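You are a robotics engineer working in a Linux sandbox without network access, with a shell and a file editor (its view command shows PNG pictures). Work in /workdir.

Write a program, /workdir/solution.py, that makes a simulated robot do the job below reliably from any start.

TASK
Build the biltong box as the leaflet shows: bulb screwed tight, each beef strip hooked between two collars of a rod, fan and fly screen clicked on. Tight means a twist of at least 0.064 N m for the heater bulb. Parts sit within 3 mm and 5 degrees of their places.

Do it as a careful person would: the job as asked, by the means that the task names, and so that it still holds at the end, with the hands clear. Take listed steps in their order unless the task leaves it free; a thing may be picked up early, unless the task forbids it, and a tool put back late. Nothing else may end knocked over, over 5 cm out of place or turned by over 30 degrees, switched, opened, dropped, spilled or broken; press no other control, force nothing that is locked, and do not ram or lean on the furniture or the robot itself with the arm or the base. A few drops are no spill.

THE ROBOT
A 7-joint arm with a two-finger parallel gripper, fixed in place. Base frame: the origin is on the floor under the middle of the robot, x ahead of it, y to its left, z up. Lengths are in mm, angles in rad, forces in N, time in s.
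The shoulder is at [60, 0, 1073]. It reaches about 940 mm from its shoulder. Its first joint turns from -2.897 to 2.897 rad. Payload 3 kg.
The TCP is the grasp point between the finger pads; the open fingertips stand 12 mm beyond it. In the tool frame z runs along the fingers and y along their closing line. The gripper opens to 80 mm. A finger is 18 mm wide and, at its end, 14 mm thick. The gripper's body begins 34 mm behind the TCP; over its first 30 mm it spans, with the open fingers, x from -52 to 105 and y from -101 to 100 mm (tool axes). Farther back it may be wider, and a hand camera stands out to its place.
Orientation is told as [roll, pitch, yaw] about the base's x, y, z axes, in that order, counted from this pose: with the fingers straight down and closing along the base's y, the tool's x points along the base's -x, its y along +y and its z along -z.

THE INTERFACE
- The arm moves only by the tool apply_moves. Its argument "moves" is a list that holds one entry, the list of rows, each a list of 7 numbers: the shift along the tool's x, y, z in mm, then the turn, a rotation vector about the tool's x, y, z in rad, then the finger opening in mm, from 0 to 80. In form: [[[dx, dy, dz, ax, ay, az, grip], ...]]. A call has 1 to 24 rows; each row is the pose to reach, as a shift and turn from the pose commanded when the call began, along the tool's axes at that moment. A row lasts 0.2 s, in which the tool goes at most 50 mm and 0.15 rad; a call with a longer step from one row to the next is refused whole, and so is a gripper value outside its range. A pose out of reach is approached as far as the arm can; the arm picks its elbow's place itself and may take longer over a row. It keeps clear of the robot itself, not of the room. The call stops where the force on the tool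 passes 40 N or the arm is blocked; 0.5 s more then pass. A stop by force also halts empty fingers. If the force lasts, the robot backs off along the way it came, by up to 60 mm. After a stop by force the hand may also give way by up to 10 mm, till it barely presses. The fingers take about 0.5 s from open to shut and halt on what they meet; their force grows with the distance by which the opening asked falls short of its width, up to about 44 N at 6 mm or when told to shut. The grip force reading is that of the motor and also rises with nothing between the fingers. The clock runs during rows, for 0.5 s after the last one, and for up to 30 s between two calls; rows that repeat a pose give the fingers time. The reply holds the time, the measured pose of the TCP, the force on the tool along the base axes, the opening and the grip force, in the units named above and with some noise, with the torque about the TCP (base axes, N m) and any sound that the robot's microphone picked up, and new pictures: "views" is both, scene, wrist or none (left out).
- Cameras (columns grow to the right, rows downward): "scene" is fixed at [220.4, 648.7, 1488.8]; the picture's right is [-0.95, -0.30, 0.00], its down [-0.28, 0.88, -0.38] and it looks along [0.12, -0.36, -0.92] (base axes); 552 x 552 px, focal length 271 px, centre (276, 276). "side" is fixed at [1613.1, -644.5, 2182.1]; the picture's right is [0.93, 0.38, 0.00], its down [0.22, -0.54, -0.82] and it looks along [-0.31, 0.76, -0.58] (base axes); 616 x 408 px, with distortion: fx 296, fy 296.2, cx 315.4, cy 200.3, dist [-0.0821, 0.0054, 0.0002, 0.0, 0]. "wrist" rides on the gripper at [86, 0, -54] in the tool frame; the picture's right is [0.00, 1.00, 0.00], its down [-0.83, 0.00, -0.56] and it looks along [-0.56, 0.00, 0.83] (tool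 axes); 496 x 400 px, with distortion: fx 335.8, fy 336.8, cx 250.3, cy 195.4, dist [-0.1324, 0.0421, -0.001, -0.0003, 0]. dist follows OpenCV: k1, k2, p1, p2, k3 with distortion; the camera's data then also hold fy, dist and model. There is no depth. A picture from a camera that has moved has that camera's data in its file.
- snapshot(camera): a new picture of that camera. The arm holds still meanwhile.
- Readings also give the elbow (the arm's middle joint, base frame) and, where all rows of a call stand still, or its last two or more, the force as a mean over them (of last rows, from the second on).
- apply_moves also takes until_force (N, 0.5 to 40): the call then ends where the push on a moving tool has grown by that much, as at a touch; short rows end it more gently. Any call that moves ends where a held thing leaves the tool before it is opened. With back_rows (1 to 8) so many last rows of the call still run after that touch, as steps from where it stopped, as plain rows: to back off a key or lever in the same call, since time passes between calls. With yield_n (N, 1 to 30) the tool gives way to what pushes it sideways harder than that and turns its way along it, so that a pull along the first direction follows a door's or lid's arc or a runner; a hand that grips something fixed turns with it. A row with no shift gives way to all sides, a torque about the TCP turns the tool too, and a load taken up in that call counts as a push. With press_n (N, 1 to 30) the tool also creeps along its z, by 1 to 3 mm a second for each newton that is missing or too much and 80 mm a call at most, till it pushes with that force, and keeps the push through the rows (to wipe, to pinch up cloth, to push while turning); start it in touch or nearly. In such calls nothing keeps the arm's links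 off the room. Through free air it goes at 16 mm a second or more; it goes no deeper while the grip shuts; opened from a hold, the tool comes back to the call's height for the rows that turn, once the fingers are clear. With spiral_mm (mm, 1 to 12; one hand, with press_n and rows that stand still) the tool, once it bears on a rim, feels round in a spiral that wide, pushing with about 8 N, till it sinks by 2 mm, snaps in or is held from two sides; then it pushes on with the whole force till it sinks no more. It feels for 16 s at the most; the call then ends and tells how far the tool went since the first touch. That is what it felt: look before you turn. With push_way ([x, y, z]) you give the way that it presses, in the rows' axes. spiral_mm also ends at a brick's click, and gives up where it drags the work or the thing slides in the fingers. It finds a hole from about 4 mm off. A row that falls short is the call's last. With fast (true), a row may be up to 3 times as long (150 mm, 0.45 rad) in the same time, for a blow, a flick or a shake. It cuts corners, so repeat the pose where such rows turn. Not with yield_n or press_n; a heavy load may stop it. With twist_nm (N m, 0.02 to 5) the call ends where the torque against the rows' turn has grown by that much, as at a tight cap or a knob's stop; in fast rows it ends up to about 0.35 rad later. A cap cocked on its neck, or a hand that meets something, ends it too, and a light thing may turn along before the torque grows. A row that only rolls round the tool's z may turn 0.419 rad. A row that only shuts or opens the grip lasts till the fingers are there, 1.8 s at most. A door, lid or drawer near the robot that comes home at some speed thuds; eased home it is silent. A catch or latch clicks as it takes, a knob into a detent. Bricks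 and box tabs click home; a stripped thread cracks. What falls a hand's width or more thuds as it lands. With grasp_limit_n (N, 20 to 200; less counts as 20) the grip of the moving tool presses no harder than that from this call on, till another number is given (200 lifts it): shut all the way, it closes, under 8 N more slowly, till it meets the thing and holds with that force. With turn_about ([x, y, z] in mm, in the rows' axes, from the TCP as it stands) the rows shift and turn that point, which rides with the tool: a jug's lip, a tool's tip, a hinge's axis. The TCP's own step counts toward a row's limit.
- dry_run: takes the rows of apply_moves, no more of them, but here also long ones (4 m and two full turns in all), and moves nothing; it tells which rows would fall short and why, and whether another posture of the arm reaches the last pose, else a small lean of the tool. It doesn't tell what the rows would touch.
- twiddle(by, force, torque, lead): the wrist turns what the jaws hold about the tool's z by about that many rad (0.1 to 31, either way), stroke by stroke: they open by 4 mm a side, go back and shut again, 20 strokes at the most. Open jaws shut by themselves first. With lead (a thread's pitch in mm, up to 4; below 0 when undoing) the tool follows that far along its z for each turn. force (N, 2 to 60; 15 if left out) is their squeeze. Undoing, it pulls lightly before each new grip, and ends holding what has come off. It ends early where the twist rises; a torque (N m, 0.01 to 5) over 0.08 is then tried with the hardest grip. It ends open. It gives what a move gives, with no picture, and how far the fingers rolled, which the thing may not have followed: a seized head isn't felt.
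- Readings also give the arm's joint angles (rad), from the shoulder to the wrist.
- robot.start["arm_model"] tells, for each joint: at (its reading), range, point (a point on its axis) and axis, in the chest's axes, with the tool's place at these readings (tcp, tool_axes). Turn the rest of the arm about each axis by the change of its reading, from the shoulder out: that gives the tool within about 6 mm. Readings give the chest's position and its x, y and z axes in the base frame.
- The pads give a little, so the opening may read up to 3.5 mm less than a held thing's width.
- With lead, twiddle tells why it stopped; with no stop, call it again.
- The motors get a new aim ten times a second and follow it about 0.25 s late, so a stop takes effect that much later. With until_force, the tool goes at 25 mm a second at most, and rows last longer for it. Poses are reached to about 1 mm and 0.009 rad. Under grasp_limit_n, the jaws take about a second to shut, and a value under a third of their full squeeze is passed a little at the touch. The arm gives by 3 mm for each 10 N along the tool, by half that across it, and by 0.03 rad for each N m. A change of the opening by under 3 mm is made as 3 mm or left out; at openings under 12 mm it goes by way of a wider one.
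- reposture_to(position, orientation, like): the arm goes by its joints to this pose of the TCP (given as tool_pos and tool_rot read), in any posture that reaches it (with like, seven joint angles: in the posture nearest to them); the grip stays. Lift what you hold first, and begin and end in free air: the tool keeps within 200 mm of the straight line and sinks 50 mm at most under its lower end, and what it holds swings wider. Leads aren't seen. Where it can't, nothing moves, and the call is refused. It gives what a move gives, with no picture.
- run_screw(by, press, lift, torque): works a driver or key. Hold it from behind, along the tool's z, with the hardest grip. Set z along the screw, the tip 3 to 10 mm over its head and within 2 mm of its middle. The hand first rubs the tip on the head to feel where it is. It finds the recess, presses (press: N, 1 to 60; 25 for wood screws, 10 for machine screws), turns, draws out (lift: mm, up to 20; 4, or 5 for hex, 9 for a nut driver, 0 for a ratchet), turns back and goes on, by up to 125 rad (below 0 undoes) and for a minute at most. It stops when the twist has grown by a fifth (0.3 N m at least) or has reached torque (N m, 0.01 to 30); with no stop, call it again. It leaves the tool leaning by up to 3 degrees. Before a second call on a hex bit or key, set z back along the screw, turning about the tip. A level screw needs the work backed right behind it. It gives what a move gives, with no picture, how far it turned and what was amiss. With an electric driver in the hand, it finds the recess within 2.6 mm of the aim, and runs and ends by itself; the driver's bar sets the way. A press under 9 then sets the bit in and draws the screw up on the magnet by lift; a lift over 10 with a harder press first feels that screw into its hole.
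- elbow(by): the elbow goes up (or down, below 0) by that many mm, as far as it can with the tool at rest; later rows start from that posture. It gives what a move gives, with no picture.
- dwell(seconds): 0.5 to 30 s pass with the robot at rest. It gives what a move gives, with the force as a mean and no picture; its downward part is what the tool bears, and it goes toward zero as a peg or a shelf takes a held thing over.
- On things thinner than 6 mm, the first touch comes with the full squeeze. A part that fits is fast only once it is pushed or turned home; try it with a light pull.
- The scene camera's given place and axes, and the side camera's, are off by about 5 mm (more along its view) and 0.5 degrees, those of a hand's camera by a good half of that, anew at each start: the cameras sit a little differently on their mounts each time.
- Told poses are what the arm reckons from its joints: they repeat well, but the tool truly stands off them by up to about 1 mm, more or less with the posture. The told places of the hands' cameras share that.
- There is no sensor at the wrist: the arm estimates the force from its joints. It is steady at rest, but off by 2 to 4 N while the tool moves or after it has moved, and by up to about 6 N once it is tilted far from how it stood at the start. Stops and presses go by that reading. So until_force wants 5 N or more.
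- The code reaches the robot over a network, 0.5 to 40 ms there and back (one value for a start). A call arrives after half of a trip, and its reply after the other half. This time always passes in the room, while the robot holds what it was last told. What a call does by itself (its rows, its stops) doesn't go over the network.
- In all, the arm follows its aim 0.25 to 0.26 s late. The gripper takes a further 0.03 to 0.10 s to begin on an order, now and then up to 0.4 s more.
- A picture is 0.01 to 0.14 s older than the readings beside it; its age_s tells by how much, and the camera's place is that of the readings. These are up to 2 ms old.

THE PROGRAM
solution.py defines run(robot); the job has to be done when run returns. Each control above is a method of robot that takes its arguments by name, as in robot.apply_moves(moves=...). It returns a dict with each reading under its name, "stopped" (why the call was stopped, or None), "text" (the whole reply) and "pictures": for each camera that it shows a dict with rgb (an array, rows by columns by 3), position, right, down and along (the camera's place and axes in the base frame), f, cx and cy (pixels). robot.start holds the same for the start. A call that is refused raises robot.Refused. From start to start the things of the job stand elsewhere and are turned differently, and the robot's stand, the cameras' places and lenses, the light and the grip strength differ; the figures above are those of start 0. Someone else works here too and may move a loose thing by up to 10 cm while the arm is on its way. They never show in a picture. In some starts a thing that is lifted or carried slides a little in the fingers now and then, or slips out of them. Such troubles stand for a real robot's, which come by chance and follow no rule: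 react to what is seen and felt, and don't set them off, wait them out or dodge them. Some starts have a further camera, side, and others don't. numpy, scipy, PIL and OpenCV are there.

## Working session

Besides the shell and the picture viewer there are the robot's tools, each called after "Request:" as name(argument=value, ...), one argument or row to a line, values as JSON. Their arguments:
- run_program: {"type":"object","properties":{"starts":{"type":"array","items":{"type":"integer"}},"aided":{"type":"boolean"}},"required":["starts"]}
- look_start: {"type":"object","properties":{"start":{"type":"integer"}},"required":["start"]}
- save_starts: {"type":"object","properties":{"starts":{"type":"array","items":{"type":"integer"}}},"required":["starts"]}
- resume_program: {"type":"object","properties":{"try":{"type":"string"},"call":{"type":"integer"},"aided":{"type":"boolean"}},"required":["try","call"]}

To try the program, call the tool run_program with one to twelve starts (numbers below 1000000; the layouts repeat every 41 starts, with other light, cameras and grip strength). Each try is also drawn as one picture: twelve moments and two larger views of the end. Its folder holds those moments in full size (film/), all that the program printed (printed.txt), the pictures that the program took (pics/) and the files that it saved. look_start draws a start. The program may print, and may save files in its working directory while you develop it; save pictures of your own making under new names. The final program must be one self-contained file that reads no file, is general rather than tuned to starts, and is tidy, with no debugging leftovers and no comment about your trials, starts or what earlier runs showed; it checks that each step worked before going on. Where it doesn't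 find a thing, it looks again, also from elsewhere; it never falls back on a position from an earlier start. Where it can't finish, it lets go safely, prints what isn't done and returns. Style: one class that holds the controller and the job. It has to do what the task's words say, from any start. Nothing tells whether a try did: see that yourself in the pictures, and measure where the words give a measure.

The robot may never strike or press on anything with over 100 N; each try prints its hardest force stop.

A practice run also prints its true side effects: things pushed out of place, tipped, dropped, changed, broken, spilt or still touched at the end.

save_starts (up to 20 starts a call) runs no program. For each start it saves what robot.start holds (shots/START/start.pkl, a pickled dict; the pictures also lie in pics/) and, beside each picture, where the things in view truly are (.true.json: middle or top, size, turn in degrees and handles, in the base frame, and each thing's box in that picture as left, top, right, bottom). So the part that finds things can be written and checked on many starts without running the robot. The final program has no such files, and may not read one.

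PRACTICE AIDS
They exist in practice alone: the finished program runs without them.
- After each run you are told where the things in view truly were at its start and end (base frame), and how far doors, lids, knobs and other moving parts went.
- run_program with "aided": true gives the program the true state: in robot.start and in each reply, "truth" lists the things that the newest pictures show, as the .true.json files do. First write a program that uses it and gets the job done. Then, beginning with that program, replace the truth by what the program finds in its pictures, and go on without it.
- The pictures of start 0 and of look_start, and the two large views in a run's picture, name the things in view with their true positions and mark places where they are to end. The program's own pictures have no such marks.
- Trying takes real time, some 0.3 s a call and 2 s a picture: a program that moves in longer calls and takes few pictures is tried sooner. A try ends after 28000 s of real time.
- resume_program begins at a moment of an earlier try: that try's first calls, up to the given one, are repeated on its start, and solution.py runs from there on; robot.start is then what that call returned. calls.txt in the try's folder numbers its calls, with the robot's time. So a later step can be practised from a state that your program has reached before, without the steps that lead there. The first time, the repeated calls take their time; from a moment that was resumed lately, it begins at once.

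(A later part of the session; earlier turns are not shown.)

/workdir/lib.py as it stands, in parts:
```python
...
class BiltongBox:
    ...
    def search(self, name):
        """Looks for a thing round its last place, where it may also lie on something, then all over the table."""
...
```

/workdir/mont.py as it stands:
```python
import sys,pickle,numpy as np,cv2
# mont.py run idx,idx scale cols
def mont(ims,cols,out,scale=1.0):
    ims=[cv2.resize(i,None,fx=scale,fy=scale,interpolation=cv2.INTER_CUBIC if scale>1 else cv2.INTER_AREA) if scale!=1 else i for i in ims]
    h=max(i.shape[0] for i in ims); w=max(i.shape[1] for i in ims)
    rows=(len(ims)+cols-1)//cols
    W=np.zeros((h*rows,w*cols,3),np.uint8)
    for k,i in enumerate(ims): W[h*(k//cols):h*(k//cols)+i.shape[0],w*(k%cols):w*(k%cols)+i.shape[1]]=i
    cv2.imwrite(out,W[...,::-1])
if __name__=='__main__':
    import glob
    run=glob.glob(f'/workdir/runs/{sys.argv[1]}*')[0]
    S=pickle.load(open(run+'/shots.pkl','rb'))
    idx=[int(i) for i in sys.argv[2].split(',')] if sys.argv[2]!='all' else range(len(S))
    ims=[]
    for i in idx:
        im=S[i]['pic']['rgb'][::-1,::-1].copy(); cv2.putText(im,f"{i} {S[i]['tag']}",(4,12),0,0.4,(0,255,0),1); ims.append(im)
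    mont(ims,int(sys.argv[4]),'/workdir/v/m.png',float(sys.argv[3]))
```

Request:
run_program(
  starts=[4,15,18,14],
  aided=true,
)

```text
start 4: the program ran to its end; ended at 1139 s after 587 calls; force stops 0; side effects: wj panel rack on the floor; wj pane on the floor; wj back on the floor; picture: runs/046_start4/film.png
truly, at the start (base frame, mm): biltong box frame middle [447.0, 633.0, 852.0], turned 137.0 degrees; drip plate middle [644.0, 493.0, 749.0], turned 46.0 degrees; notched end panel middle [249.0, 812.0, 852.0], turned -67.0 degrees; notched end panel middle [286.0, 828.0, 852.0], turned -67.0 degrees; clear front panel middle [323.0, 843.0, 852.0], turned -67.0 degrees; white back panel middle [359.0, 859.0, 852.0], turned -67.0 degrees; hanging rod middle [305.0, 435.0, 758.0], turned -28.0 degrees; hanging rod middle [322.0, 467.0, 758.0], turned -28.0 degrees; hanging rod middle [338.0, 499.0, 758.0], turned -28.0 degrees; hooked beef strip middle [602.0, 286.0, 828.0], turned 39.0 degrees; hooked beef strip middle [631.0, 309.0, 828.0], turned 39.0 degrees; hooked beef strip middle [660.0, 332.0, 828.0], turned 39.0 degrees; hooked beef strip middle [689.0, 356.0, 828.0], turned 39.0 degrees; hooked beef strip middle [718.0, 379.0, 828.0], turned 39.0 degrees; hooked beef strip middle [746.0, 402.0, 828.0], turned 39.0 degrees; biltong box lid middle [94.0, 735.0, 754.0], turned -54.0 degrees
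truly, at the end (base frame, mm): biltong box frame middle [432.0, 601.0, 852.0], turned 130.0 degrees; drip plate middle [430.0, 600.0, 823.0], turned 130.0 degrees; notched end panel middle [337.0, 857.0, 742.0], turned -82.0 degrees; notched end panel middle [651.0, 466.0, 749.0], turned 33.0 degrees; white back panel middle [214.0, 168.0, 37.0], turned 38.0 degrees; hanging rod middle [285.0, 446.0, 758.0], turned -29.0 degrees; hanging rod middle [319.0, 467.0, 758.0], turned -29.0 degrees; hanging rod middle [336.0, 499.0, 758.0], turned -29.0 degrees; hooked beef strip middle [601.0, 292.0, 828.0], turned 37.0 degrees; hooked beef strip middle [630.0, 315.0, 828.0], turned 37.0 degrees; hooked beef strip middle [657.0, 334.0, 828.0], turned 37.0 degrees; hooked beef strip middle [688.0, 358.0, 828.0], turned 38.0 degrees; hooked beef strip middle [707.0, 373.0, 828.0], turned 37.0 degrees; hooked beef strip middle [755.0, 409.0, 828.0], turned 37.0 degrees; biltong box lid middle [94.0, 735.0, 754.0], turned -54.0 degrees; small round fan middle [534.0, 384.0, 755.0], turned -18.0 degrees
end panel 1: the end panel did not enter its grooves
end panel 1: the rack was not found
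end panel 1: the rack was not found
end panel 1: the rack was not found
end panel 1: the rack was not found
GAVE UP panel0

start 15: the program ran to its end; ended at 1530 s after 781 calls; force stops 0; side effects: none; picture: runs/046_start15/film.png
truly, at the start (base frame, mm): biltong box frame middle [468.0, 434.0, 852.0], turned 155.0 degrees; drip plate middle [619.0, 265.0, 749.0], turned 45.0 degrees; notched end panel middle [360.0, 673.0, 852.0], turned -44.0 degrees; notched end panel middle [388.0, 702.0, 852.0], turned -44.0 degrees; clear front panel middle [416.0, 731.0, 852.0], turned -44.0 degrees; white back panel middle [443.0, 759.0, 852.0], turned -44.0 degrees; hanging rod middle [292.0, 287.0, 758.0], turned -37.0 degrees; hanging rod middle [314.0, 316.0, 758.0], turned -37.0 degrees; hanging rod middle [336.0, 345.0, 758.0], turned -37.0 degrees; hooked beef strip middle [646.0, 135.0, 828.0], turned 42.0 degrees; hooked beef strip middle [673.0, 160.0, 828.0], turned 42.0 degrees; hooked beef strip middle [701.0, 185.0, 828.0], turned 42.0 degrees; hooked beef strip middle [728.0, 209.0, 828.0], turned 42.0 degrees; hooked beef strip middle [756.0, 234.0, 828.0], turned 42.0 degrees; hooked beef strip middle [783.0, 259.0, 828.0], turned 42.0 degrees; biltong box lid middle [192.0, 590.0, 754.0], turned -72.0 degrees
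truly, at the end (base frame, mm): biltong box frame middle [476.0, 436.0, 852.0], turned 138.0 degrees; drip plate middle [476.0, 435.0, 823.0], turned 138.0 degrees; notched end panel middle [402.0, 501.0, 864.0], turned -132.0 degrees; notched end panel middle [549.0, 368.0, 864.0], turned -132.0 degrees; clear front panel middle [522.0, 486.0, 864.0], turned 138.0 degrees; white back panel middle [429.0, 383.0, 864.0], turned 138.0 degrees; hanging rod middle [451.0, 409.0, 932.0], turned -42.0 degrees; hanging rod middle [475.0, 435.0, 932.0], turned -42.0 degrees; hanging rod middle [499.0, 462.0, 932.0], turned -42.0 degrees; hooked beef strip middle [421.0, 436.0, 895.0], turned -42.0 degrees; hooked beef strip middle [484.0, 380.0, 895.0], turned -42.0 degrees; hooked beef strip middle [444.0, 463.0, 895.0], turned -42.0 degrees; hooked beef strip middle [508.0, 405.0, 895.0], turned -42.0 degrees; hooked beef strip middle [469.0, 490.0, 895.0], turned -42.0 degrees; hooked beef strip middle [531.0, 433.0, 895.0], turned -42.0 degrees; biltong box lid middle [197.0, 590.0, 754.0], turned -87.0 degrees
the lid: the lid did not go into its seat
the lid: the lid did not go into its seat
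the lid: the lid did not go into its seat
the lid: the lid did not go into its seat
the lid: the lid did not go into its seat
GAVE UP lid

start 18: the program ran to its end; ended at 1086 s after 493 calls; force stops 0; side effects: none; picture: runs/046_start18/film.png
truly, at the start (base frame, mm): biltong box frame middle [434.0, 557.0, 852.0], turned -130.0 degrees; drip plate middle [584.0, 423.0, 749.0], turned -127.0 degrees; notched end panel middle [323.0, 775.0, 852.0], turned -46.0 degrees; notched end panel middle [352.0, 803.0, 852.0], turned -46.0 degrees; clear front panel middle [380.0, 831.0, 852.0], turned -46.0 degrees; white back panel middle [409.0, 858.0, 852.0], turned -46.0 degrees; hanging rod middle [242.0, 404.0, 758.0], turned -37.0 degrees; hanging rod middle [264.0, 432.0, 758.0], turned -37.0 degrees; hanging rod middle [286.0, 461.0, 758.0], turned -37.0 degrees; hooked beef strip middle [584.0, 244.0, 828.0], turned 44.0 degrees; hooked beef strip middle [611.0, 269.0, 828.0], turned 44.0 degrees; hooked beef strip middle [637.0, 295.0, 828.0], turned 44.0 degrees; hooked beef strip middle [664.0, 321.0, 828.0], turned 44.0 degrees; hooked beef strip middle [690.0, 347.0, 828.0], turned 44.0 degrees; hooked beef strip middle [716.0, 373.0, 828.0], turned 44.0 degrees; biltong box lid middle [142.0, 746.0, 754.0], turned -56.0 degrees
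truly, at the end (base frame, mm): biltong box frame middle [405.0, 544.0, 852.0], turned -124.0 degrees; notched end panel middle [350.0, 461.0, 864.0], turned -34.0 degrees; notched end panel middle [462.0, 625.0, 864.0], turned -34.0 degrees; clear front panel middle [355.0, 799.0, 852.0], turned -57.0 degrees; white back panel middle [388.0, 821.0, 852.0], turned -57.0 degrees; hanging rod middle [242.0, 404.0, 758.0], turned -37.0 degrees; hanging rod middle [264.0, 432.0, 758.0], turned -37.0 degrees; hanging rod middle [286.0, 461.0, 758.0], turned -37.0 degrees; biltong box lid middle [142.0, 746.0, 754.0], turned -56.0 degrees; panel rack middle [340.0, 790.0, 761.0], turned -57.0 degrees; wing nut middle [212.0, 947.0, 750.0], turned 135.0 degrees; wing nut middle [255.0, 990.0, 750.0], turned 135.0 degrees; rod rest middle [263.0, 432.0, 750.0], turned -37.0 degrees; white filling horn middle [174.0, 1013.0, 753.0], turned 135.0 degrees
the drip plate: the plate did not go into its seat
the drip plate: the plate did not go into its seat
end panel 2: the end panel did not come to the bottom of its grooves
end panel 2: the end panel was not found
end panel 2: the end panel was not found
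end panel 2: the end panel was not found
end panel 2: the end panel was not found
GAVE UP panel1

start 14: the program ran to its end; ended at 1300 s after 720 calls; force stops 0; side effects: none; picture: runs/046_start14/film.png
truly, at the start (base frame, mm): biltong box frame middle [552.0, -44.0, 852.0], turned 10.0 degrees; drip plate middle [539.0, -236.0, 749.0], turned 20.0 degrees; notched end panel middle [672.0, 211.0, 852.0], turned -100.0 degrees; notched end panel middle [711.0, 204.0, 852.0], turned -100.0 degrees; clear front panel middle [751.0, 196.0, 852.0], turned -100.0 degrees; white back panel middle [790.0, 189.0, 852.0], turned -100.0 degrees; hanging rod middle [314.0, -70.0, 758.0], turned -80.0 degrees; hanging rod middle [350.0, -64.0, 758.0], turned -80.0 degrees; hanging rod middle [385.0, -58.0, 758.0], turned -80.0 degrees; hooked beef strip middle [469.0, -399.0, 828.0], turned 2.0 degrees; hooked beef strip middle [506.0, -397.0, 828.0], turned 2.0 degrees; hooked beef strip middle [543.0, -396.0, 828.0], turned 2.0 degrees; hooked beef strip middle [580.0, -395.0, 828.0], turned 2.0 degrees; hooked beef strip middle [617.0, -393.0, 828.0], turned 2.0 degrees; hooked beef strip middle [654.0, -392.0, 828.0], turned 2.0 degrees; biltong box lid middle [428.0, 229.0, 754.0], turned -119.0 degrees
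truly, at the end (base frame, mm): biltong box frame middle [588.0, -31.0, 852.0], turned 0.0 degrees; drip plate middle [589.0, -29.0, 823.0], turned 0.0 degrees; notched end panel middle [688.0, -29.0, 864.0], turned 90.0 degrees; notched end panel middle [490.0, -29.0, 864.0], turned 90.0 degrees; clear front panel middle [588.0, -98.0, 864.0], turned 180.0 degrees; white back panel middle [589.0, 40.0, 864.0], turned 180.0 degrees; hooked beef strip middle [631.0, -29.0, 895.0], turned 180.0 degrees; hooked beef strip middle [631.0, -65.0, 895.0], turned 180.0 degrees; hooked beef strip middle [547.0, -65.0, 895.0], turned 180.0 degrees; biltong box lid middle [589.0, -28.0, 971.0], turned 180.0 degrees; small round fan middle [589.0, -28.0, 989.0], turned -109.0 degrees; teal fly screen middle [589.0, -28.0, 1000.0], turned -69.0 degrees; biltong box leaflet middle [804.0, -142.0, 873.0], turned -88.0 degrees; rod rest middle [352.0, -61.0, 750.0], turned -56.0 degrees; panel rack middle [733.0, 200.0, 761.0], turned -100.0 degrees; bulb stand middle [365.0, -242.0, 748.0], turned -94.0 degrees
DONE
```

```bash
cd /workdir && ./S 046 4,18 | sed 's/<[0-9]* p[0-9]* ELBOW \([0-9]*\)[.0-9]*>/E\1/g' | cut -c1-1300; ./S 046 15 | sed 's/<[0-9]* p[0-9]* ELBOW \([0-9]*\)[.0-9]*>/E\1/g' | cut -c1-500
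```

```text
== 046_start4
  survey@56 E25 cal0.86 E27 red[0.53, 0.27] E41 E28
  bulb@81 c0 g17 seat5.7 sits0.97(0,-0,-1)p19
  tight@151 tw0.314 tw0.035 tw0.035 sits0.95(-0,1,-1)p21
  plate@194 c9 g29 E37 seat-1.1 g29 seat-1.6 sits0.76(-0,0,0)p28
  reach@216 SHOVE frame 47.85[-0.47, 31.59, 0.0]-7.97 c0
  ... SHOVE rack 155.93[21.0, -21.0, 0.0]-16.00 SHOVE rack 155.93[21.0, -21.0, 0.0]-16.00 c14 SHOVE rack 142.5[4.05, -1.43, -0.1]-1.48 SHOVE rack 142.5[4.05, -1.43, -0.1]-1.48 c9 c9 g29 <271 p44 NOTE None heard: thud, thud, thud, thud> mouth-4.8 mouth-4.7 mouth-5.0 mouth-4.7 mouth-4.8 mouth-5.1 <308 p50 TROUBLE end panel 1 the end panel did not enter its grooves> bottom0.6 E29 <385 p71 TROUBLE end panel 1 the rack was not found> <451 p92 TROUBLE end panel 1 the rack was not found> E29 <519 p113 TROUBLE end panel 1 the rack was not found> <585 p134 TROUBLE end panel 1 the rack was not found> <586 p134 GAVE UP>
== 046_start18
  survey@78 <1 p-1 ELBOW 56.78> E27 cal0.83 red[0.23, 0.67]
  bulb@103 c0 g18 seat6.3 sits0.85(-0,-0,-0)p28
  tight@173 tw0.175 tw0.035 tw0.035 sits0.87(-1,-1,-0)p30
  plate@298 c8 g31 E48 HELD(0.2,0.86,5.17,-0.86)p33 seat-0.8 g31 seat7.3 seat7.2 seat7.0 seat8.2 <220 p36 TROUBLE the drip plate the plate did not go into its seat> c19 E28 g32 HELD(0.09,0.75,5.22,1.28)p40 seat6.3 seat6.3 seat6.2 seat6.0 <260 p41 TROUBLE the drip plate the plate did not go into its seat> c19 g31 seat6.4 seat-0.6 sits0.87(-0,1,-0)p47
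  reach@346 SHOVE frame 26.36[32.05, -0.46, 0.0]0.04 c4 SHOVE frame 20.07[8.11, 2.29, -0.25]-1.62 c4 SHOVE frame 19.51[4.95, 3.63, -0.25]-1.94 c4
  panel0@384 SHOVE rack 181.42[0.0, -42.0, 0.0]-12.00 SHOVE rack 181.42[0.0, -42.0, 0.0]-12.00 c20 c5 g31 bottom0.1 sits0.59(0,0,-0)p62
  ... c35 g32 E58 mouth26.7 down26.5 down26.2 down25.7 bottom25.7 <412 p65 TROUBLE end panel 2 the end panel did not come to the bottom of its grooves> <413 p65 NOTE row 18: the held thing left the tool> E37 <434 p71 TROUBLE end panel 2 the end panel was not found> <453 p77 TROUBLE end panel 2 the end panel was not found> <472 p83 TROUBLE end panel 2 the end panel was not found> <491 p89 TROUBLE end panel 2 the end panel was not found> <492 p89 GAVE UP>
== 046_start15
  survey@52 E33 cal0.89 E45 red[0.63, 0.26] E29 E45 E26
  bulb@78 c0 E31 g19 seat-0.8 sits0.97(0,-0,-1)p17
  tight@148 tw0.314 tw0.035 tw0.035 sits0.95(-0,-0,-0)p19
  plate@209 SHOVE frame 33.93[0.24, -0.1, 0.0]-19.91 c0 E39 c15 E30 g33 E35 seat0.1 g32 seat-0.6 sits0.8(0,1,1)p29
  reach@212 
  panel0@250 SHOVE rack 52.09[10.5, -31.5, 0.0]-20.00 c6 c3 g32 bottom-0.0 sits0.56(0,0,0)p36
  panel1@289 SHOVE rack 32.3[0.9, -2.07, -0.05]-0.77 c5 E27 c3 g32 bottom0.1 sits0.51(0,0,0)p42
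  panel2@315 c11 g33 bottom0.1 sits0.75(-0,0,1)p46
  rod0@341 c2 E37 g32 SHOVE cradle 30.92[0.0, 21.0, 0.0]-0.00 seat-0.2 sits0.83(-0,0,-1)p50
  rod1@365 c2 g33 seat-0.0 sits0.84(-0,1,-1)p54
  rod2@389 c8 g33 seat0.1 sits0.78(0,0,-1)p58
  strip0@420 c22 g22 HELD(0.47,0.69,2.25,1.14)p61 HELD(0.68,0.68,-0.58,3.14)p62 hung1.0 sits0.36(-0,1,0)p63
  strip1@451 c22 g22 HELD(0.43,0.71,1.99,2.78)p66 hung0.8 sits0.57(0,0,1)p68
  strip2@482 c3 g21 HELD(0.59,0.62,4.17,-10.14)p71 hung0.6 sits0.38(-0,1,0)p73
  strip3@514 c3 E26 g22 HELD(0.44,0.71,3.12,1.04)p76 hung1.5 sits0.37(0,1,1)p78
  strip4@545 c3 g22 hung0.4 sits0.47(0,0,1)p83
  strip5@576 c3 g22 hung0.2 sits0.49(0,0,1)p88
  panel3@604 E35 c5 g33 bottom-0.1 sits0.77(-0,0,-0)p92
  ... c2 g33 seat7.6 seat7.6 seat7.5 seat7.7 <629 p95 TROUBLE the lid the lid did not go into its seat> c2 g33 seat6.8 seat7.0 seat7.1 seat7.0 <664 p99 TROUBLE the lid the lid did not go into its seat> c1 E26 g32 seat6.9 seat7.7 seat7.5 seat8.7 <700 p103 TROUBLE the lid the lid did not go into its seat> HELD(0.33,0.47,1.25,-2.8)p104 c2 g33 seat8.1 seat7.7 seat8.1 seat7.9 <735 p107 TROUBLE the lid the lid did not go into its seat> c2 g32 seat8.2 seat8.0 seat7.8 seat8.0 <770 p111 TROUBLE the lid t
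```

View /workdir/runs/046_start4/film.png

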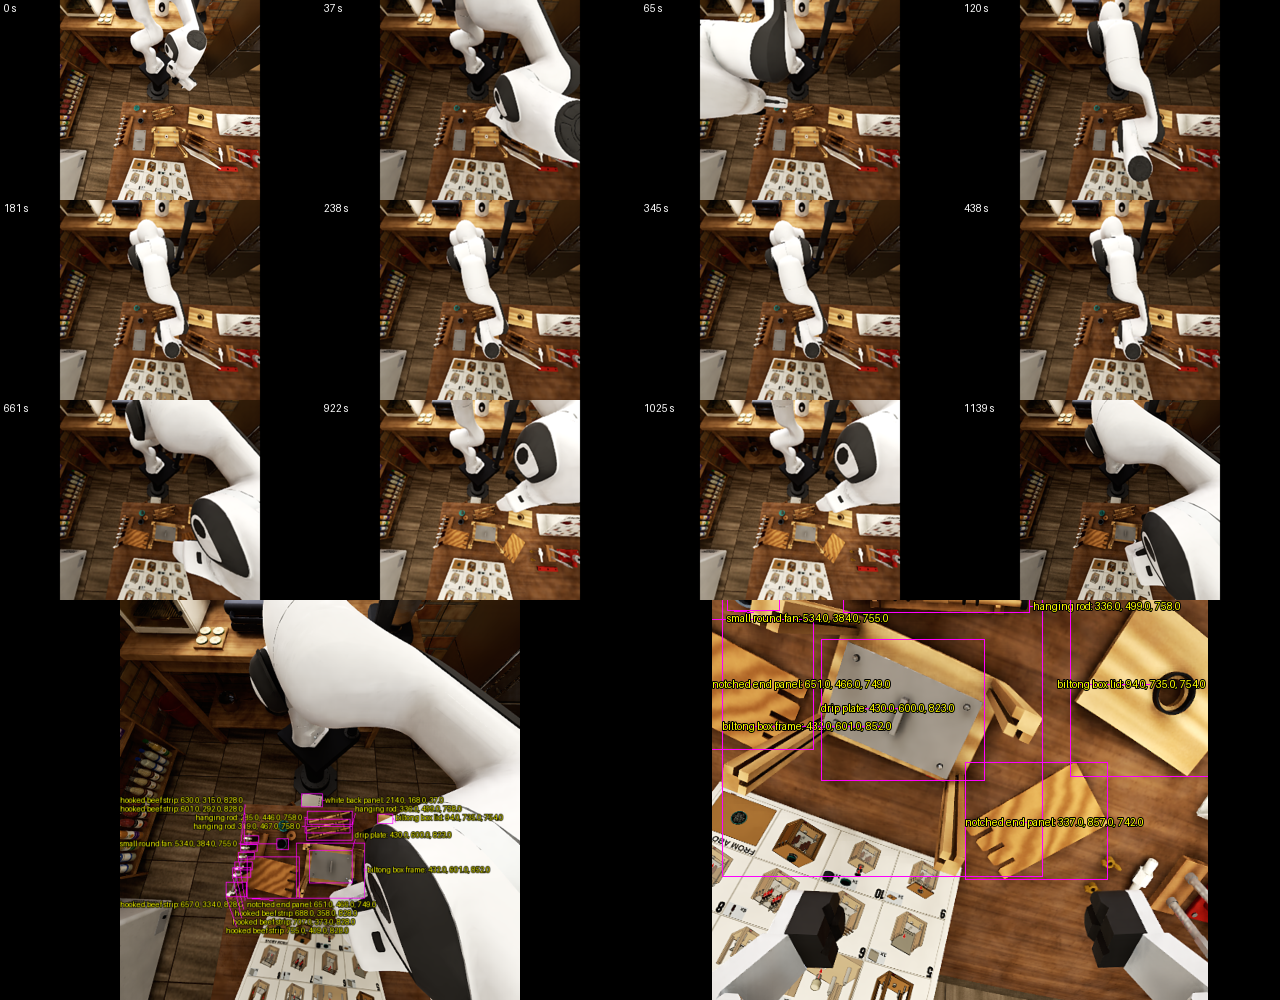

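```bash
cd /workdir && grep -n "^\[2[2-9][0-9] \|^\[30[0-9] " runs/046_start4/log.txt | cut -c1-200; sed -n 262,275p runs/046_start4/calls.txt | cut -c1-260
```

```text
124:[222 p35] rack 0.62 [304.63 836.26 740.  ] yaw -66.81 z [0.0, 0.0, 1.0]
125:[222 p35] end 0.87 [249.38 812.35 740.  ] yaw -66.38 z [-0.0125, -0.0054, 0.9999]
126:[222 p35] end 0.26 [246.95 810.61 740.09] yaw -66.65 z [0.0341, 0.0146, 0.9993]
127:[222 p35] end 0.87 [249.45 812.37 739.99] yaw -66.38 z [-0.0129, -0.0055, 0.9999]
128:[222 p35] shove rack 155.93 [ 21. -21.   0.] yaw -16.00 z [0.0, 0.0, 1.0]
129:[222 p35] shove rack 155.93 [ 21. -21.   0.] yaw -16.00 z [0.0, 0.0, 1.0]
130:[222 p35] chose end 13.61 [ 18.   0. 203.] yaw -0.00 z [-0.1392, 0.0, -0.9903]
131:[227 p35] shoved z 203.5 F [1.4 1.7 0.9] T [ 0.45 -0.14  0.31] op 4.0 29.9 q3 0.08  
132:[235 p37] rack 0.46 [294.4  812.91 740.1 ] yaw -81.33 z [-0.0003, -0.0003, 1.0]
133:[235 p37] end 0.87 [236.03 803.23 740.08] yaw -81.03 z [-0.0288, -0.0047, 0.9996]
134:[235 p37] end 0.22 [232.1  802.56 740.17] yaw -80.83 z [0.0395, 0.0058, 0.9992]
135:[235 p37] end 0.85 [236.08 803.23 740.1 ] yaw -81.03 z [-0.0291, -0.0047, 0.9996]
136:[235 p37] shove rack 142.5 [ 4.05 -1.43 -0.1 ] yaw -1.48 z [-0.0003, 0.0003, 1.0]
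137:[235 p37] shove rack 142.5 [ 4.05 -1.43 -0.1 ] yaw -1.48 z [-0.0003, 0.0003, 1.0]
138:[235 p37] chose end 8.66 [  0.   0. 203.] yaw -0.00 z [-0.1392, 0.0, -0.9903]
139:[240 p37] shoved z 203.2 F [ 1.6  2.1 -0.3] T [0.12 0.05 0.13] op 3.8 30.1 q3 0.07  
140:[248 p39] rack 0.46 [292.59 811.14 740.07] yaw -81.60 z [0.0001, -0.0002, 1.0]
141:[248 p39] end 0.89 [234.21 801.7  740.07] yaw -81.64 z [-0.0282, -0.0044, 0.9996]
142:[248 p39] end 0.31 [230.9  800.71 740.14] yaw -81.46 z [0.0225, 0.0031, 0.9997]
143:[248 p39] end 0.88 [234.25 801.71 740.09] yaw -81.63 z [-0.0284, -0.0044, 0.9996]
144:[248 p39] chose end 8.91 [  0.   0. 203.] yaw -0.00 z [-0.1392, 0.0, -0.9903]
145:[253 p39] took end z 202.5 F [ 1.8 -1.5 -0.2] T [0.28 0.04 0.03] op 3.8 29.3 q3 0.07  
146:[257 p40] TRUE end [-0.15  4.26  1.37]
147:[257 p40] frame 0.42 [432.64 608.91 740.  ] yaw 125.77 z [0.0, 0.0, 1.0]
148:[260 p41] TRUE end [-23.84   5.47   2.32]
149:[263 p42] TRUE end [-25.74   4.85   2.35]
150:[263 p42] frame 0.44 [439.01 649.91 740.  ] yaw 35.56 z [0.0, 0.0, 1.0]
151:[263 p42] frame 0.45 [432.3  608.37 740.  ] yaw 125.78 z [0.0, 0.0, 1.0]
152:[266 p43] TRUE end [-25.52   4.37   2.76]
153:[270 p44] TRUE end [-27.6    1.89   2.56]
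154:[270 p44] frame 0.46 [432.29 607.92 740.  ] yaw 125.68 z [0.0, 0.0, 1.0]
155:[271 p44] NOTE None heard: thud, thud, thud, thud
156:[273 p45] TRUE end [-19.58  -0.32   5.56]
157:[276 p46] TRUE end [-19.01  -0.2    5.9 ]
158:[279 p47] TRUE end [-18.77  -0.39   6.29]
159:[282 p48] TRUE end [-19.16   0.26   5.95]
160:[285 p49] TRUE end [-19.01  -0.1    6.03]
161:[285 p49] frame 0.72 [429.51 600.61 740.  ] yaw 130.32 z [0.0, 0.0, 1.0]
162:[285 p49] frame 0.34 [-74.7  955.76 740.  ] yaw 134.83 z [0.0, 0.0, 1.0]
163:[288 p50] TRUE end [-19.23   0.07   5.17]
164:[288 p50] frame 0.83 [429.85 600.22 740.  ] yaw 130.22 z [0.0, 0.0, 1.0]
165:[291 p50] mouth 0 -4.82 z 409.7 F [-0.6 -0.4 -0.6] T [ 0.2  -0.11  0.03] op 3.7 30.0 q3 -0.01 stopped in row 10: the force on th 
166:[294 p50] mouth 1 -4.72 z 409.8 F [-0.2 -0.6 -0.8] T [ 0.17  0.08 -0.06] op 3.7 30.3 q3 0.0 stopped in row 5: the force on the 
167:[297 p50] mouth 2 -5.02 z 409.5 F [ 0.1 -0.1 -0.8] T [ 0.08  0.12 -0.02] op 3.7 29.6 q3 0.01 stopped in row 5: the force on the 
168:[300 p50] mouth 3 -4.72 z 409.8 F [-0.3  0.3 -0.4] T [-0.1  -0.05  0.14] op 3.7 30.2 q3 0.02 stopped in row 4: the force on the 
169:[303 p50] mouth 4 -4.82 z 409.7 F [-0.7 -0.3  0. ] T [ 0.3  -0.22  0.06] op 3.7 29.9 q3 0.04 stopped in row 4: the force on the 
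170:[306 p50] mouth 5 -5.12 z 409.4 F [-0.7  0.3 -0.9] T [ 0.08 -0.2   0.04] op 3.7 30.1 q3 0.05 stopped in row 5: the force on the 
171:[308 p50] TROUBLE end panel 1 the end panel did not enter its grooves
262 602.7 s apply_moves
263 602.7 s snapshot
264 605.9 s apply_moves
265 606.8 s apply_moves
266 606.8 s snapshot
267 611.7 s apply_moves
268 614.3 s apply_moves
269 615.2 s apply_moves
270 615.3 s snapshot
271 619.2 s apply_moves
272 620.9 s apply_moves
273 620.9 s snapshot
274 622.6 s apply_moves
275 623.5 s apply_moves
```

```bash
cd /workdir && python3 mont.py 046_start4 38,39,40,41,44,45 0.9 3; sed -n 248,258p runs/046_start4/calls.txt
```

```text
248 581.1 s snapshot
249 582.6 s apply_moves
250 583.5 s apply_moves
251 584.9 s apply_moves
252 586.7 s apply_moves
253 587.8 s apply_moves
254 591.2 s apply_moves
255 595.0 s apply_moves
256 595.9 s apply_moves
257 595.9 s snapshot
258 597.9 s apply_moves
```

View /workdir/v/m.png

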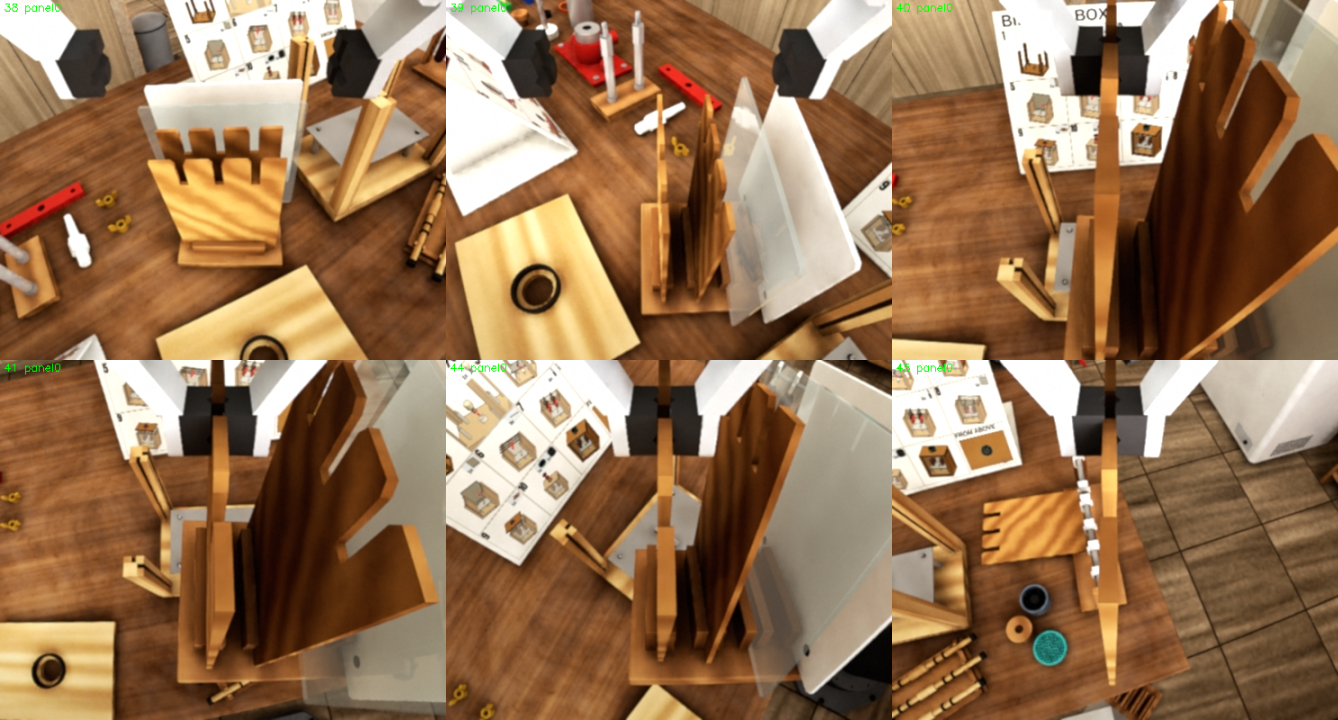

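```bash
cd /workdir && grep -n "^\[\(39[0-9]\|40[0-9]\|41[0-3]\) " runs/046_start18/log.txt | grep -v " rack 0\| end 0" | cut -c1-170; echo; grep -n "^\[\(18[0-9]\|19[0-9]\|2[0-6][0-9]\) " runs/046_start18/log.txt | cut -c1-150 | head -48; echo;  grep -n "^\[\(6[0-6][0-9]\) " runs/046_start15/log.txt | cut -c1-150 | head -36
```

```text
199:[390 p64] shove rack 164.22 [0. 0. 0.] yaw 0.00 z [0.0, 0.0, 1.0]
200:[390 p64] shove rack 164.22 [0. 0. 0.] yaw 0.00 z [0.0, 0.0, 1.0]
201:[390 p64] chose end 35.28 [  0.   0. 194.] yaw 180.00 z [-0.2756, 0.0, -0.9613]
202:[396 p64] took end z 193.9 F [0.6 0.9 0.2] T [0.04 0.11 0.16] op 4.1 32.2 q3 -0.15  
203:[398 p64] ELBOW 58.06
204:[402 p65] TRUE end [-6.8   0.06 26.24]
205:[402 p65] frame 0.8 [405.13 543.66 739.75] yaw -123.63 z [0.0, 0.0, 1.0]
206:[405 p65] mouth 0 26.74 z 432.4 F [-0.1  0.2  0.5] T [ 0.01  0.11 -0.13] op 3.2 32.2 q3 0.04 stopped in row 2: the force on the 
207:[409 p65] down 26.54 z 232.2 F [ 0.7 -0.2  0.4] T [-0.15  0.07  0.08] op 3.2 31.9 q3 0.34 stopped in row 18: the force on th 
208:[410 p65] down 26.24 z 231.9 F [-0.1  2.   1. ] T [-0.32  0.05  0.07] op 3.2 31.5 q3 0.34 stopped in row 2: the force on the 
209:[411 p65] down 25.74 z 231.4 F [0.2 1.7 0.2] T [-0.3   0.06  0.05] op 3.2 31.7 q3 0.34 stopped in row 2: the force on the 
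210:[412 p65] bottom 25.74 z 231.4 F [0.5 2.4 0.2] T [-0.41  0.16 -0.03] op 3.2 32.4 q3 0.34 stopped in row 4: the force on the 
211:[412 p65] TROUBLE end panel 2 the end panel did not come to the bottom of its grooves
212:[413 p65] NOTE stopped in row 18: the held thing left the tool; the commanded pose is now the measured one 

102:[180 p32] plate 1.0 [583.15 424.06 740.  ] yaw 53.59 z [0.0, 0.0, 1.0]
103:[183 p32] took plate z 18.2 F [-0.5  1.8  0.7] T [-0.12  0.12  0.06] op 7.8 31.9 q3 0.17  
104:[186 p32] ELBOW 48.14
105:[190 p33] held plate 0.2 0.86 5.17 -0.86
106:[190 p33] TRUE plate [ 0.35 -0.92 -1.25]
107:[190 p33] lid 0.85 [141.66 746.71 740.  ] yaw 124.70 z [0.0, 0.0, 1.0]
108:[194 p34] held plate 0.83 0.85 -0.61 0.38
109:[194 p34] TRUE plate [ 0.42 -0.59 -1.65]
110:[196 p34] seat 0 -0.81 z 50.6 F [1.  0.5 1.5] T [0.   0.11 0.13] op 7.5 32.3 q3 0.07 stopped in row 15: the force on th 
111:[201 p34] took plate z 46.1 F [1.1 0.2 1.2] T [0.03 0.2  0.15] op 7.8 31.9 q3 0.16  
112:[205 p35] held plate 0.7 0.71 0.75 -0.58
113:[205 p35] TRUE plate [-0.68 -0.3   0.1 ]
114:[205 p35] frame 0.76 [435.09 557.81 739.75] yaw -129.38 z [0.0, 0.0, 1.0]
115:[208 p36] held plate 0.66 0.69 0.69 -0.57
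116:[208 p36] TRUE plate [-0.39  0.36  0.  ]
117:[211 p36] seat 0 7.35 z 99.7 F [0.  2.1 0.2] T [-0.26  0.08  0.01] op 7.8 32.1 q3 0.13 stopped in row 5: the force on the 
118:[214 p36] seat 1 7.15 z 99.5 F [1.2 0.3 0.3] T [-0.28  0.1  -0.03] op 7.8 31.8 q3 0.14 stopped in row 3: the force on the 
119:[217 p36] seat 2 7.05 z 99.4 F [-0.5  0.3  0.2] T [-0.21  0.09 -0.11] op 7.8 32.4 q3 0.15 stopped in row 3: the force on the 
120:[220 p36] seat 3 8.15 z 100.5 F [-0.1  1.7  1.2] T [ 0.01 -0.01 -0.08] op 7.8 31.4 q3 0.17 stopped in row 3: the force on the 
121:[220 p36] TROUBLE the drip plate the plate did not go into its seat
122:[225 p37] held plate 0.49 0.65 0.75 -0.72
123:[225 p37] TRUE plate [-0.01  0.8  -0.65]
124:[233 p38] frame 0.74 [435.12 556.89 739.75] yaw -129.39 z [0.0, 0.0, 1.0]
125:[233 p38] shove frame 21.62 [0. 0. 0.] yaw -0.00 z [0.0, 0.0, 1.0]
126:[233 p38] chose plate 19.41 [ 0.   0.  17.5] yaw 90.00 z [0.0, 0.0, -1.0]
127:[234 p38] ELBOW 28.51
128:[238 p39] plate 0.89 [141.72 748.05 767.67] yaw -145.06 z [0.0, 0.0, 1.0]
129:[241 p39] took plate z 45.1 F [0.5 1.8 2.3] T [-0.23  0.09  0.08] op 7.8 32.2 q3 -0.0  
130:[245 p40] held plate 0.09 0.75 5.22 1.28
131:[245 p40] TRUE plate [ 0.16  0.25 -1.05]
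132:[245 p40] frame 0.72 [435.08 557.94 739.75] yaw -129.34 z [0.0, 0.0, 1.0]
133:[248 p41] held plate 0.74 0.74 -0.04 0.11
134:[248 p41] TRUE plate [ 0.07 -0.14 -0.43]
135:[251 p41] seat 0 6.32 z 103.2 F [0.3 0.2 1.1] T [-0.15  0.26  0.02] op 7.5 31.7 q3 -0.08 stopped in row 6: the force on the 
136:[254 p41] seat 1 6.33 z 103.2 F [ 0.6  1.4 -0.3] T [-0.32  0.14 -0.16] op 7.5 31.8 q3 -0.07 stopped in row 3: the force on the 
137:[257 p41] seat 2 6.23 z 103.1 F [0.2 0.7 1.5] T [-0.37  0.22 -0.01] op 7.5 31.9 q3 -0.04 stopped in row 3: the force on the 
138:[260 p41] seat 3 6.03 z 102.9 F [0.9 1.4 1.2] T [-0.29  0.21  0.03] op 7.5 32.1 q3 -0.02 stopped in row 3: the force on the 
139:[260 p41] TROUBLE the drip plate the plate did not go into its seat
140:[265 p42] held plate 0.67 0.67 -0.28 -0.15
141:[265 p42] TRUE plate [-0.25 -0.14 -0.93]

308:[604 p92] sits clear 0.77 [-0.    0.08 -0.21] yaw -0.01 z [0.0013, 0.0017, 1.0]
309:[604 p92] DUMP panel3
310:[607 p93] frame 0.55 [475.49 434.85 740.  ] yaw 137.97 z [0.0, 0.0, 1.0]
311:[607 p93] chose lid 1.6 [ 0.   0.  31.5] yaw 140.00 z [0.0, 0.0, -1.0]
312:[611 p94] lid 0.89 [191.94 590.2  740.  ] yaw 107.92 z [0.0, 0.0, 1.0]
313:[614 p94] took lid z 31.6 F [-1.  -0.7 -1.6] T [ 0.16 -0.37  0.16] op 55.8 33.0 q3 0.16  
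314:[618 p95] held lid 0.44 0.47 0.24 0.02
315:[618 p95] TRUE lid [-0.36 -0.24  0.2 ]
316:[620 p95] seat 0 7.6 z 255.2 F [-1.5  1.  -0.7] T [ 0.06 -0.27  0.14] op 54.9 30.4 q3 0.06 stopped in row 5: the force on the 
317:[623 p95] seat 1 7.6 z 255.2 F [-1.6 -1.4 -2. ] T [ 0.32 -0.45  0.2 ] op 54.9 30.2 q3 0.07 stopped in row 3: the force on the 
318:[626 p95] seat 2 7.5 z 255.1 F [-0.9  0.7 -2. ] T [ 0.17 -0.18  0.08] op 54.9 30.0 q3 0.08 stopped in row 3: the force on the 
319:[629 p95] seat 3 7.7 z 255.3 F [-0.2 -0.3 -3.1] T [ 0.09 -0.24  0.11] op 54.9 29.8 q3 0.09 stopped in row 3: the force on the 
320:[629 p95] TROUBLE the lid the lid did not go into its seat
321:[634 p96] held lid 0.38 0.43 -0.26 0.43
322:[634 p96] TRUE lid [-0.34  0.3   0.  ]
323:[642 p97] frame 0.55 [475.41 434.62 740.  ] yaw 138.06 z [0.0, 0.0, 1.0]
324:[642 p97] chose lid 1.6 [ 0.   0.  31.5] yaw 100.00 z [0.0, 0.0, -1.0]
325:[646 p98] lid 0.87 [191.84 589.61 739.95] yaw 112.91 z [0.0, 0.0, 1.0]
326:[649 p98] took lid z 31.9 F [-1.7 -1.  -1. ] T [ 0.27 -0.31  0.33] op 55.5 33.0 q3 0.18  
327:[653 p99] held lid 0.42 0.42 -0.33 -0.04
328:[653 p99] TRUE lid [-1.15 -0.04  0.75]
329:[655 p99] seat 0 6.85 z 254.8 F [ 0.4  0.4 -3.3] T [ 0.05 -0.3   0.28] op 54.9 30.6 q3 0.14 stopped in row 5: the force on the 
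330:[658 p99] seat 1 6.95 z 254.9 F [-0.6 -2.4 -2.6] T [ 0.55 -0.13  0.11] op 54.9 30.9 q3 0.15 stopped in row 3: the force on the 
331:[661 p99] seat 2 7.06 z 255.0 F [-1.2 -0.6 -2.7] T [ 0.2  -0.34 -0.03] op 54.9 30.1 q3 0.16 stopped in row 3: the force on the 
332:[664 p99] seat 3 7.05 z 255.0 F [-1.4 -1.3 -1.2] T [ 0.26 -0.18  0.1 ] op 54.9 30.8 q3 0.17 stopped in row 3: the force on the 
333:[664 p99] TROUBLE the lid the lid did not go into its seat
334:[669 p100] held lid 0.42 0.46 1.23 -0.98
335:[669 p100] TRUE lid [-1.5  -0.06 -0.25]
```

```bash
cd /workdir && grep -h "chose lid\| lid 0\.\| lid 1\.\|took lid" runs/046_start15/log.txt | cut -c1-120 | tail -16; for f in runs/03[0-8]_start*/log.txt runs/046_start14/log.txt; do python3 - "$f" <<'EOF'
import sys,re
L=open(sys.argv[1]).read().split('\n')
for i,l in enumerate(L):
    if 'chose lid' in l:
        blk=L[i:i+14]; h=[x.split()[4:6] for x in blk if 'held lid' in x][:1]; s=[x.split()[4] for x in blk if '] seat' in x]; op=[re.search(r'op (\S+)',x)[1] for x in blk if 'took lid' in x]
        if op: print(sys.argv[1].split('/')[1],re.search(r'yaw (\S+)',l)[1],op,h,s)
EOF
done
```

```text
[669 p100] held lid 0.42 0.46 1.23 -0.98
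[677 p101] chose lid 1.47 [ 0.   0.  31.5] yaw 100.00 z [0.0, 0.0, -1.0]
[682 p102] lid 0.87 [192.39 589.78 739.73] yaw 108.12 z [0.0, 0.0, 1.0]
[685 p102] took lid z 30.4 F [ 0.2 -1.1 -0.8] T [ 0.43 -0.14  0.24] op 55.8 32.2 q3 0.01  
[689 p103] held lid 0.48 0.47 -0.44 0.34
[705 p104] held lid 0.33 0.47 1.25 -2.8
[713 p105] chose lid 1.6 [ 0.   0.  31.5] yaw 100.00 z [0.0, 0.0, -1.0]
[717 p106] lid 0.87 [196.11 591.06 740.11] yaw 103.21 z [0.0, 0.0, 1.0]
[720 p106] took lid z 31.2 F [-0.3 -0.9 -0.4] T [ 0.38 -0.08  0.23] op 55.8 33.2 q3 0.05  
[724 p107] held lid 0.42 0.43 0.31 0.15
[740 p108] held lid 0.42 0.42 -0.08 0.57
[748 p109] chose lid 1.72 [ 0.   0.  31.5] yaw 100.00 z [0.0, 0.0, -1.0]
[752 p110] lid 0.84 [196.57 590.25 740.3 ] yaw 98.48 z [0.0, 0.0, 1.0]
[755 p110] took lid z 31.9 F [ 0.  -1.1 -0.4] T [ 0.13 -0.12  0.24] op 55.8 32.8 q3 0.09  
[759 p111] held lid 0.38 0.43 0.19 0.54
[775 p112] held lid 0.4 0.42 -0.05 0.78
030_start0 120.00 ['56.6'] [['0.43', '0.43']] ['1.03']
030_start0 90.00 ['56.6'] [['0.43', '0.43']] ['1.03']
030_start0 90.00 ['56.6'] [['0.43', '0.43']] ['1.03']
030_start2 120.00 ['56.7'] [['0.4', '0.4']] ['0.9']
030_start3 90.00 ['56.7'] [['0.41', '0.41']] ['1.3']
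033_start1 120.00 ['56.5'] [['0.33', '0.47']] ['0.8']
034_start4 120.00 ['56.7'] [['0.5', '0.5']] ['0.9']
034_start5 120.00 ['56.6'] [['0.38', '0.4']] ['0.89']
034_start6 120.00 ['56.7'] [['0.4', '0.4']] ['0.8']
035_start10 60.00 ['56.5'] [['0.36', '0.38']] ['1.3']
035_start12 120.00 ['56.6'] [['0.4', '0.47']] ['1.2']
035_start8 100.00 ['55.6'] [['0.53', '0.53']] ['1.44']
035_start9 120.00 ['56.7'] [['0.41', '0.45']] ['0.9']
036_start11 120.00 ['56.8'] [['0.55', '0.57']] ['0.83']
036_start13 100.00 ['56.9'] [['0.5', '0.55']] ['1.05']
036_start13 120.00 ['56.9'] [['0.5', '0.55']] ['1.05']
036_start13 120.00 ['56.9'] [['0.5', '0.55']] ['1.05']
036_start17 -120.00 ['56.6'] [['0.33', '0.46']] ['0.81']
036_start19 100.00 ['55.7'] [['0.46', '0.45']] ['0.26']
036_start7 80.00 ['55.7'] [['0.14', '0.43']] ['7.6', '7.3', '7.3']
036_start7 100.00 ['55.7'] [['0.14', '0.43']] ['7.6', '7.3', '7.3', '7.4']
036_start7 100.00 ['55.7'] [['0.14', '0.43']] ['7.6', '7.3', '7.3', '7.4']
036_start7 80.00 ['55.9', '55.9'] [['0.29', '0.44']] ['0.93']
036_start7 80.00 ['55.9'] [['0.29', '0.44']] ['0.93']
038_start10 80.00 ['55.9'] [['0.26', '0.46']] ['-0.02']
038_start14 160.00 ['55.8'] [['0.45', '0.48']] ['1.32']
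038_start16 80.00 ['55.7'] [['0.35', '0.46']] ['1.84']
038_start5 120.00 ['56.6'] [['0.39', '0.47']] ['1.0']
046_start14 160.00 ['55.8'] [['0.45', '0.47']] ['1.0']
```

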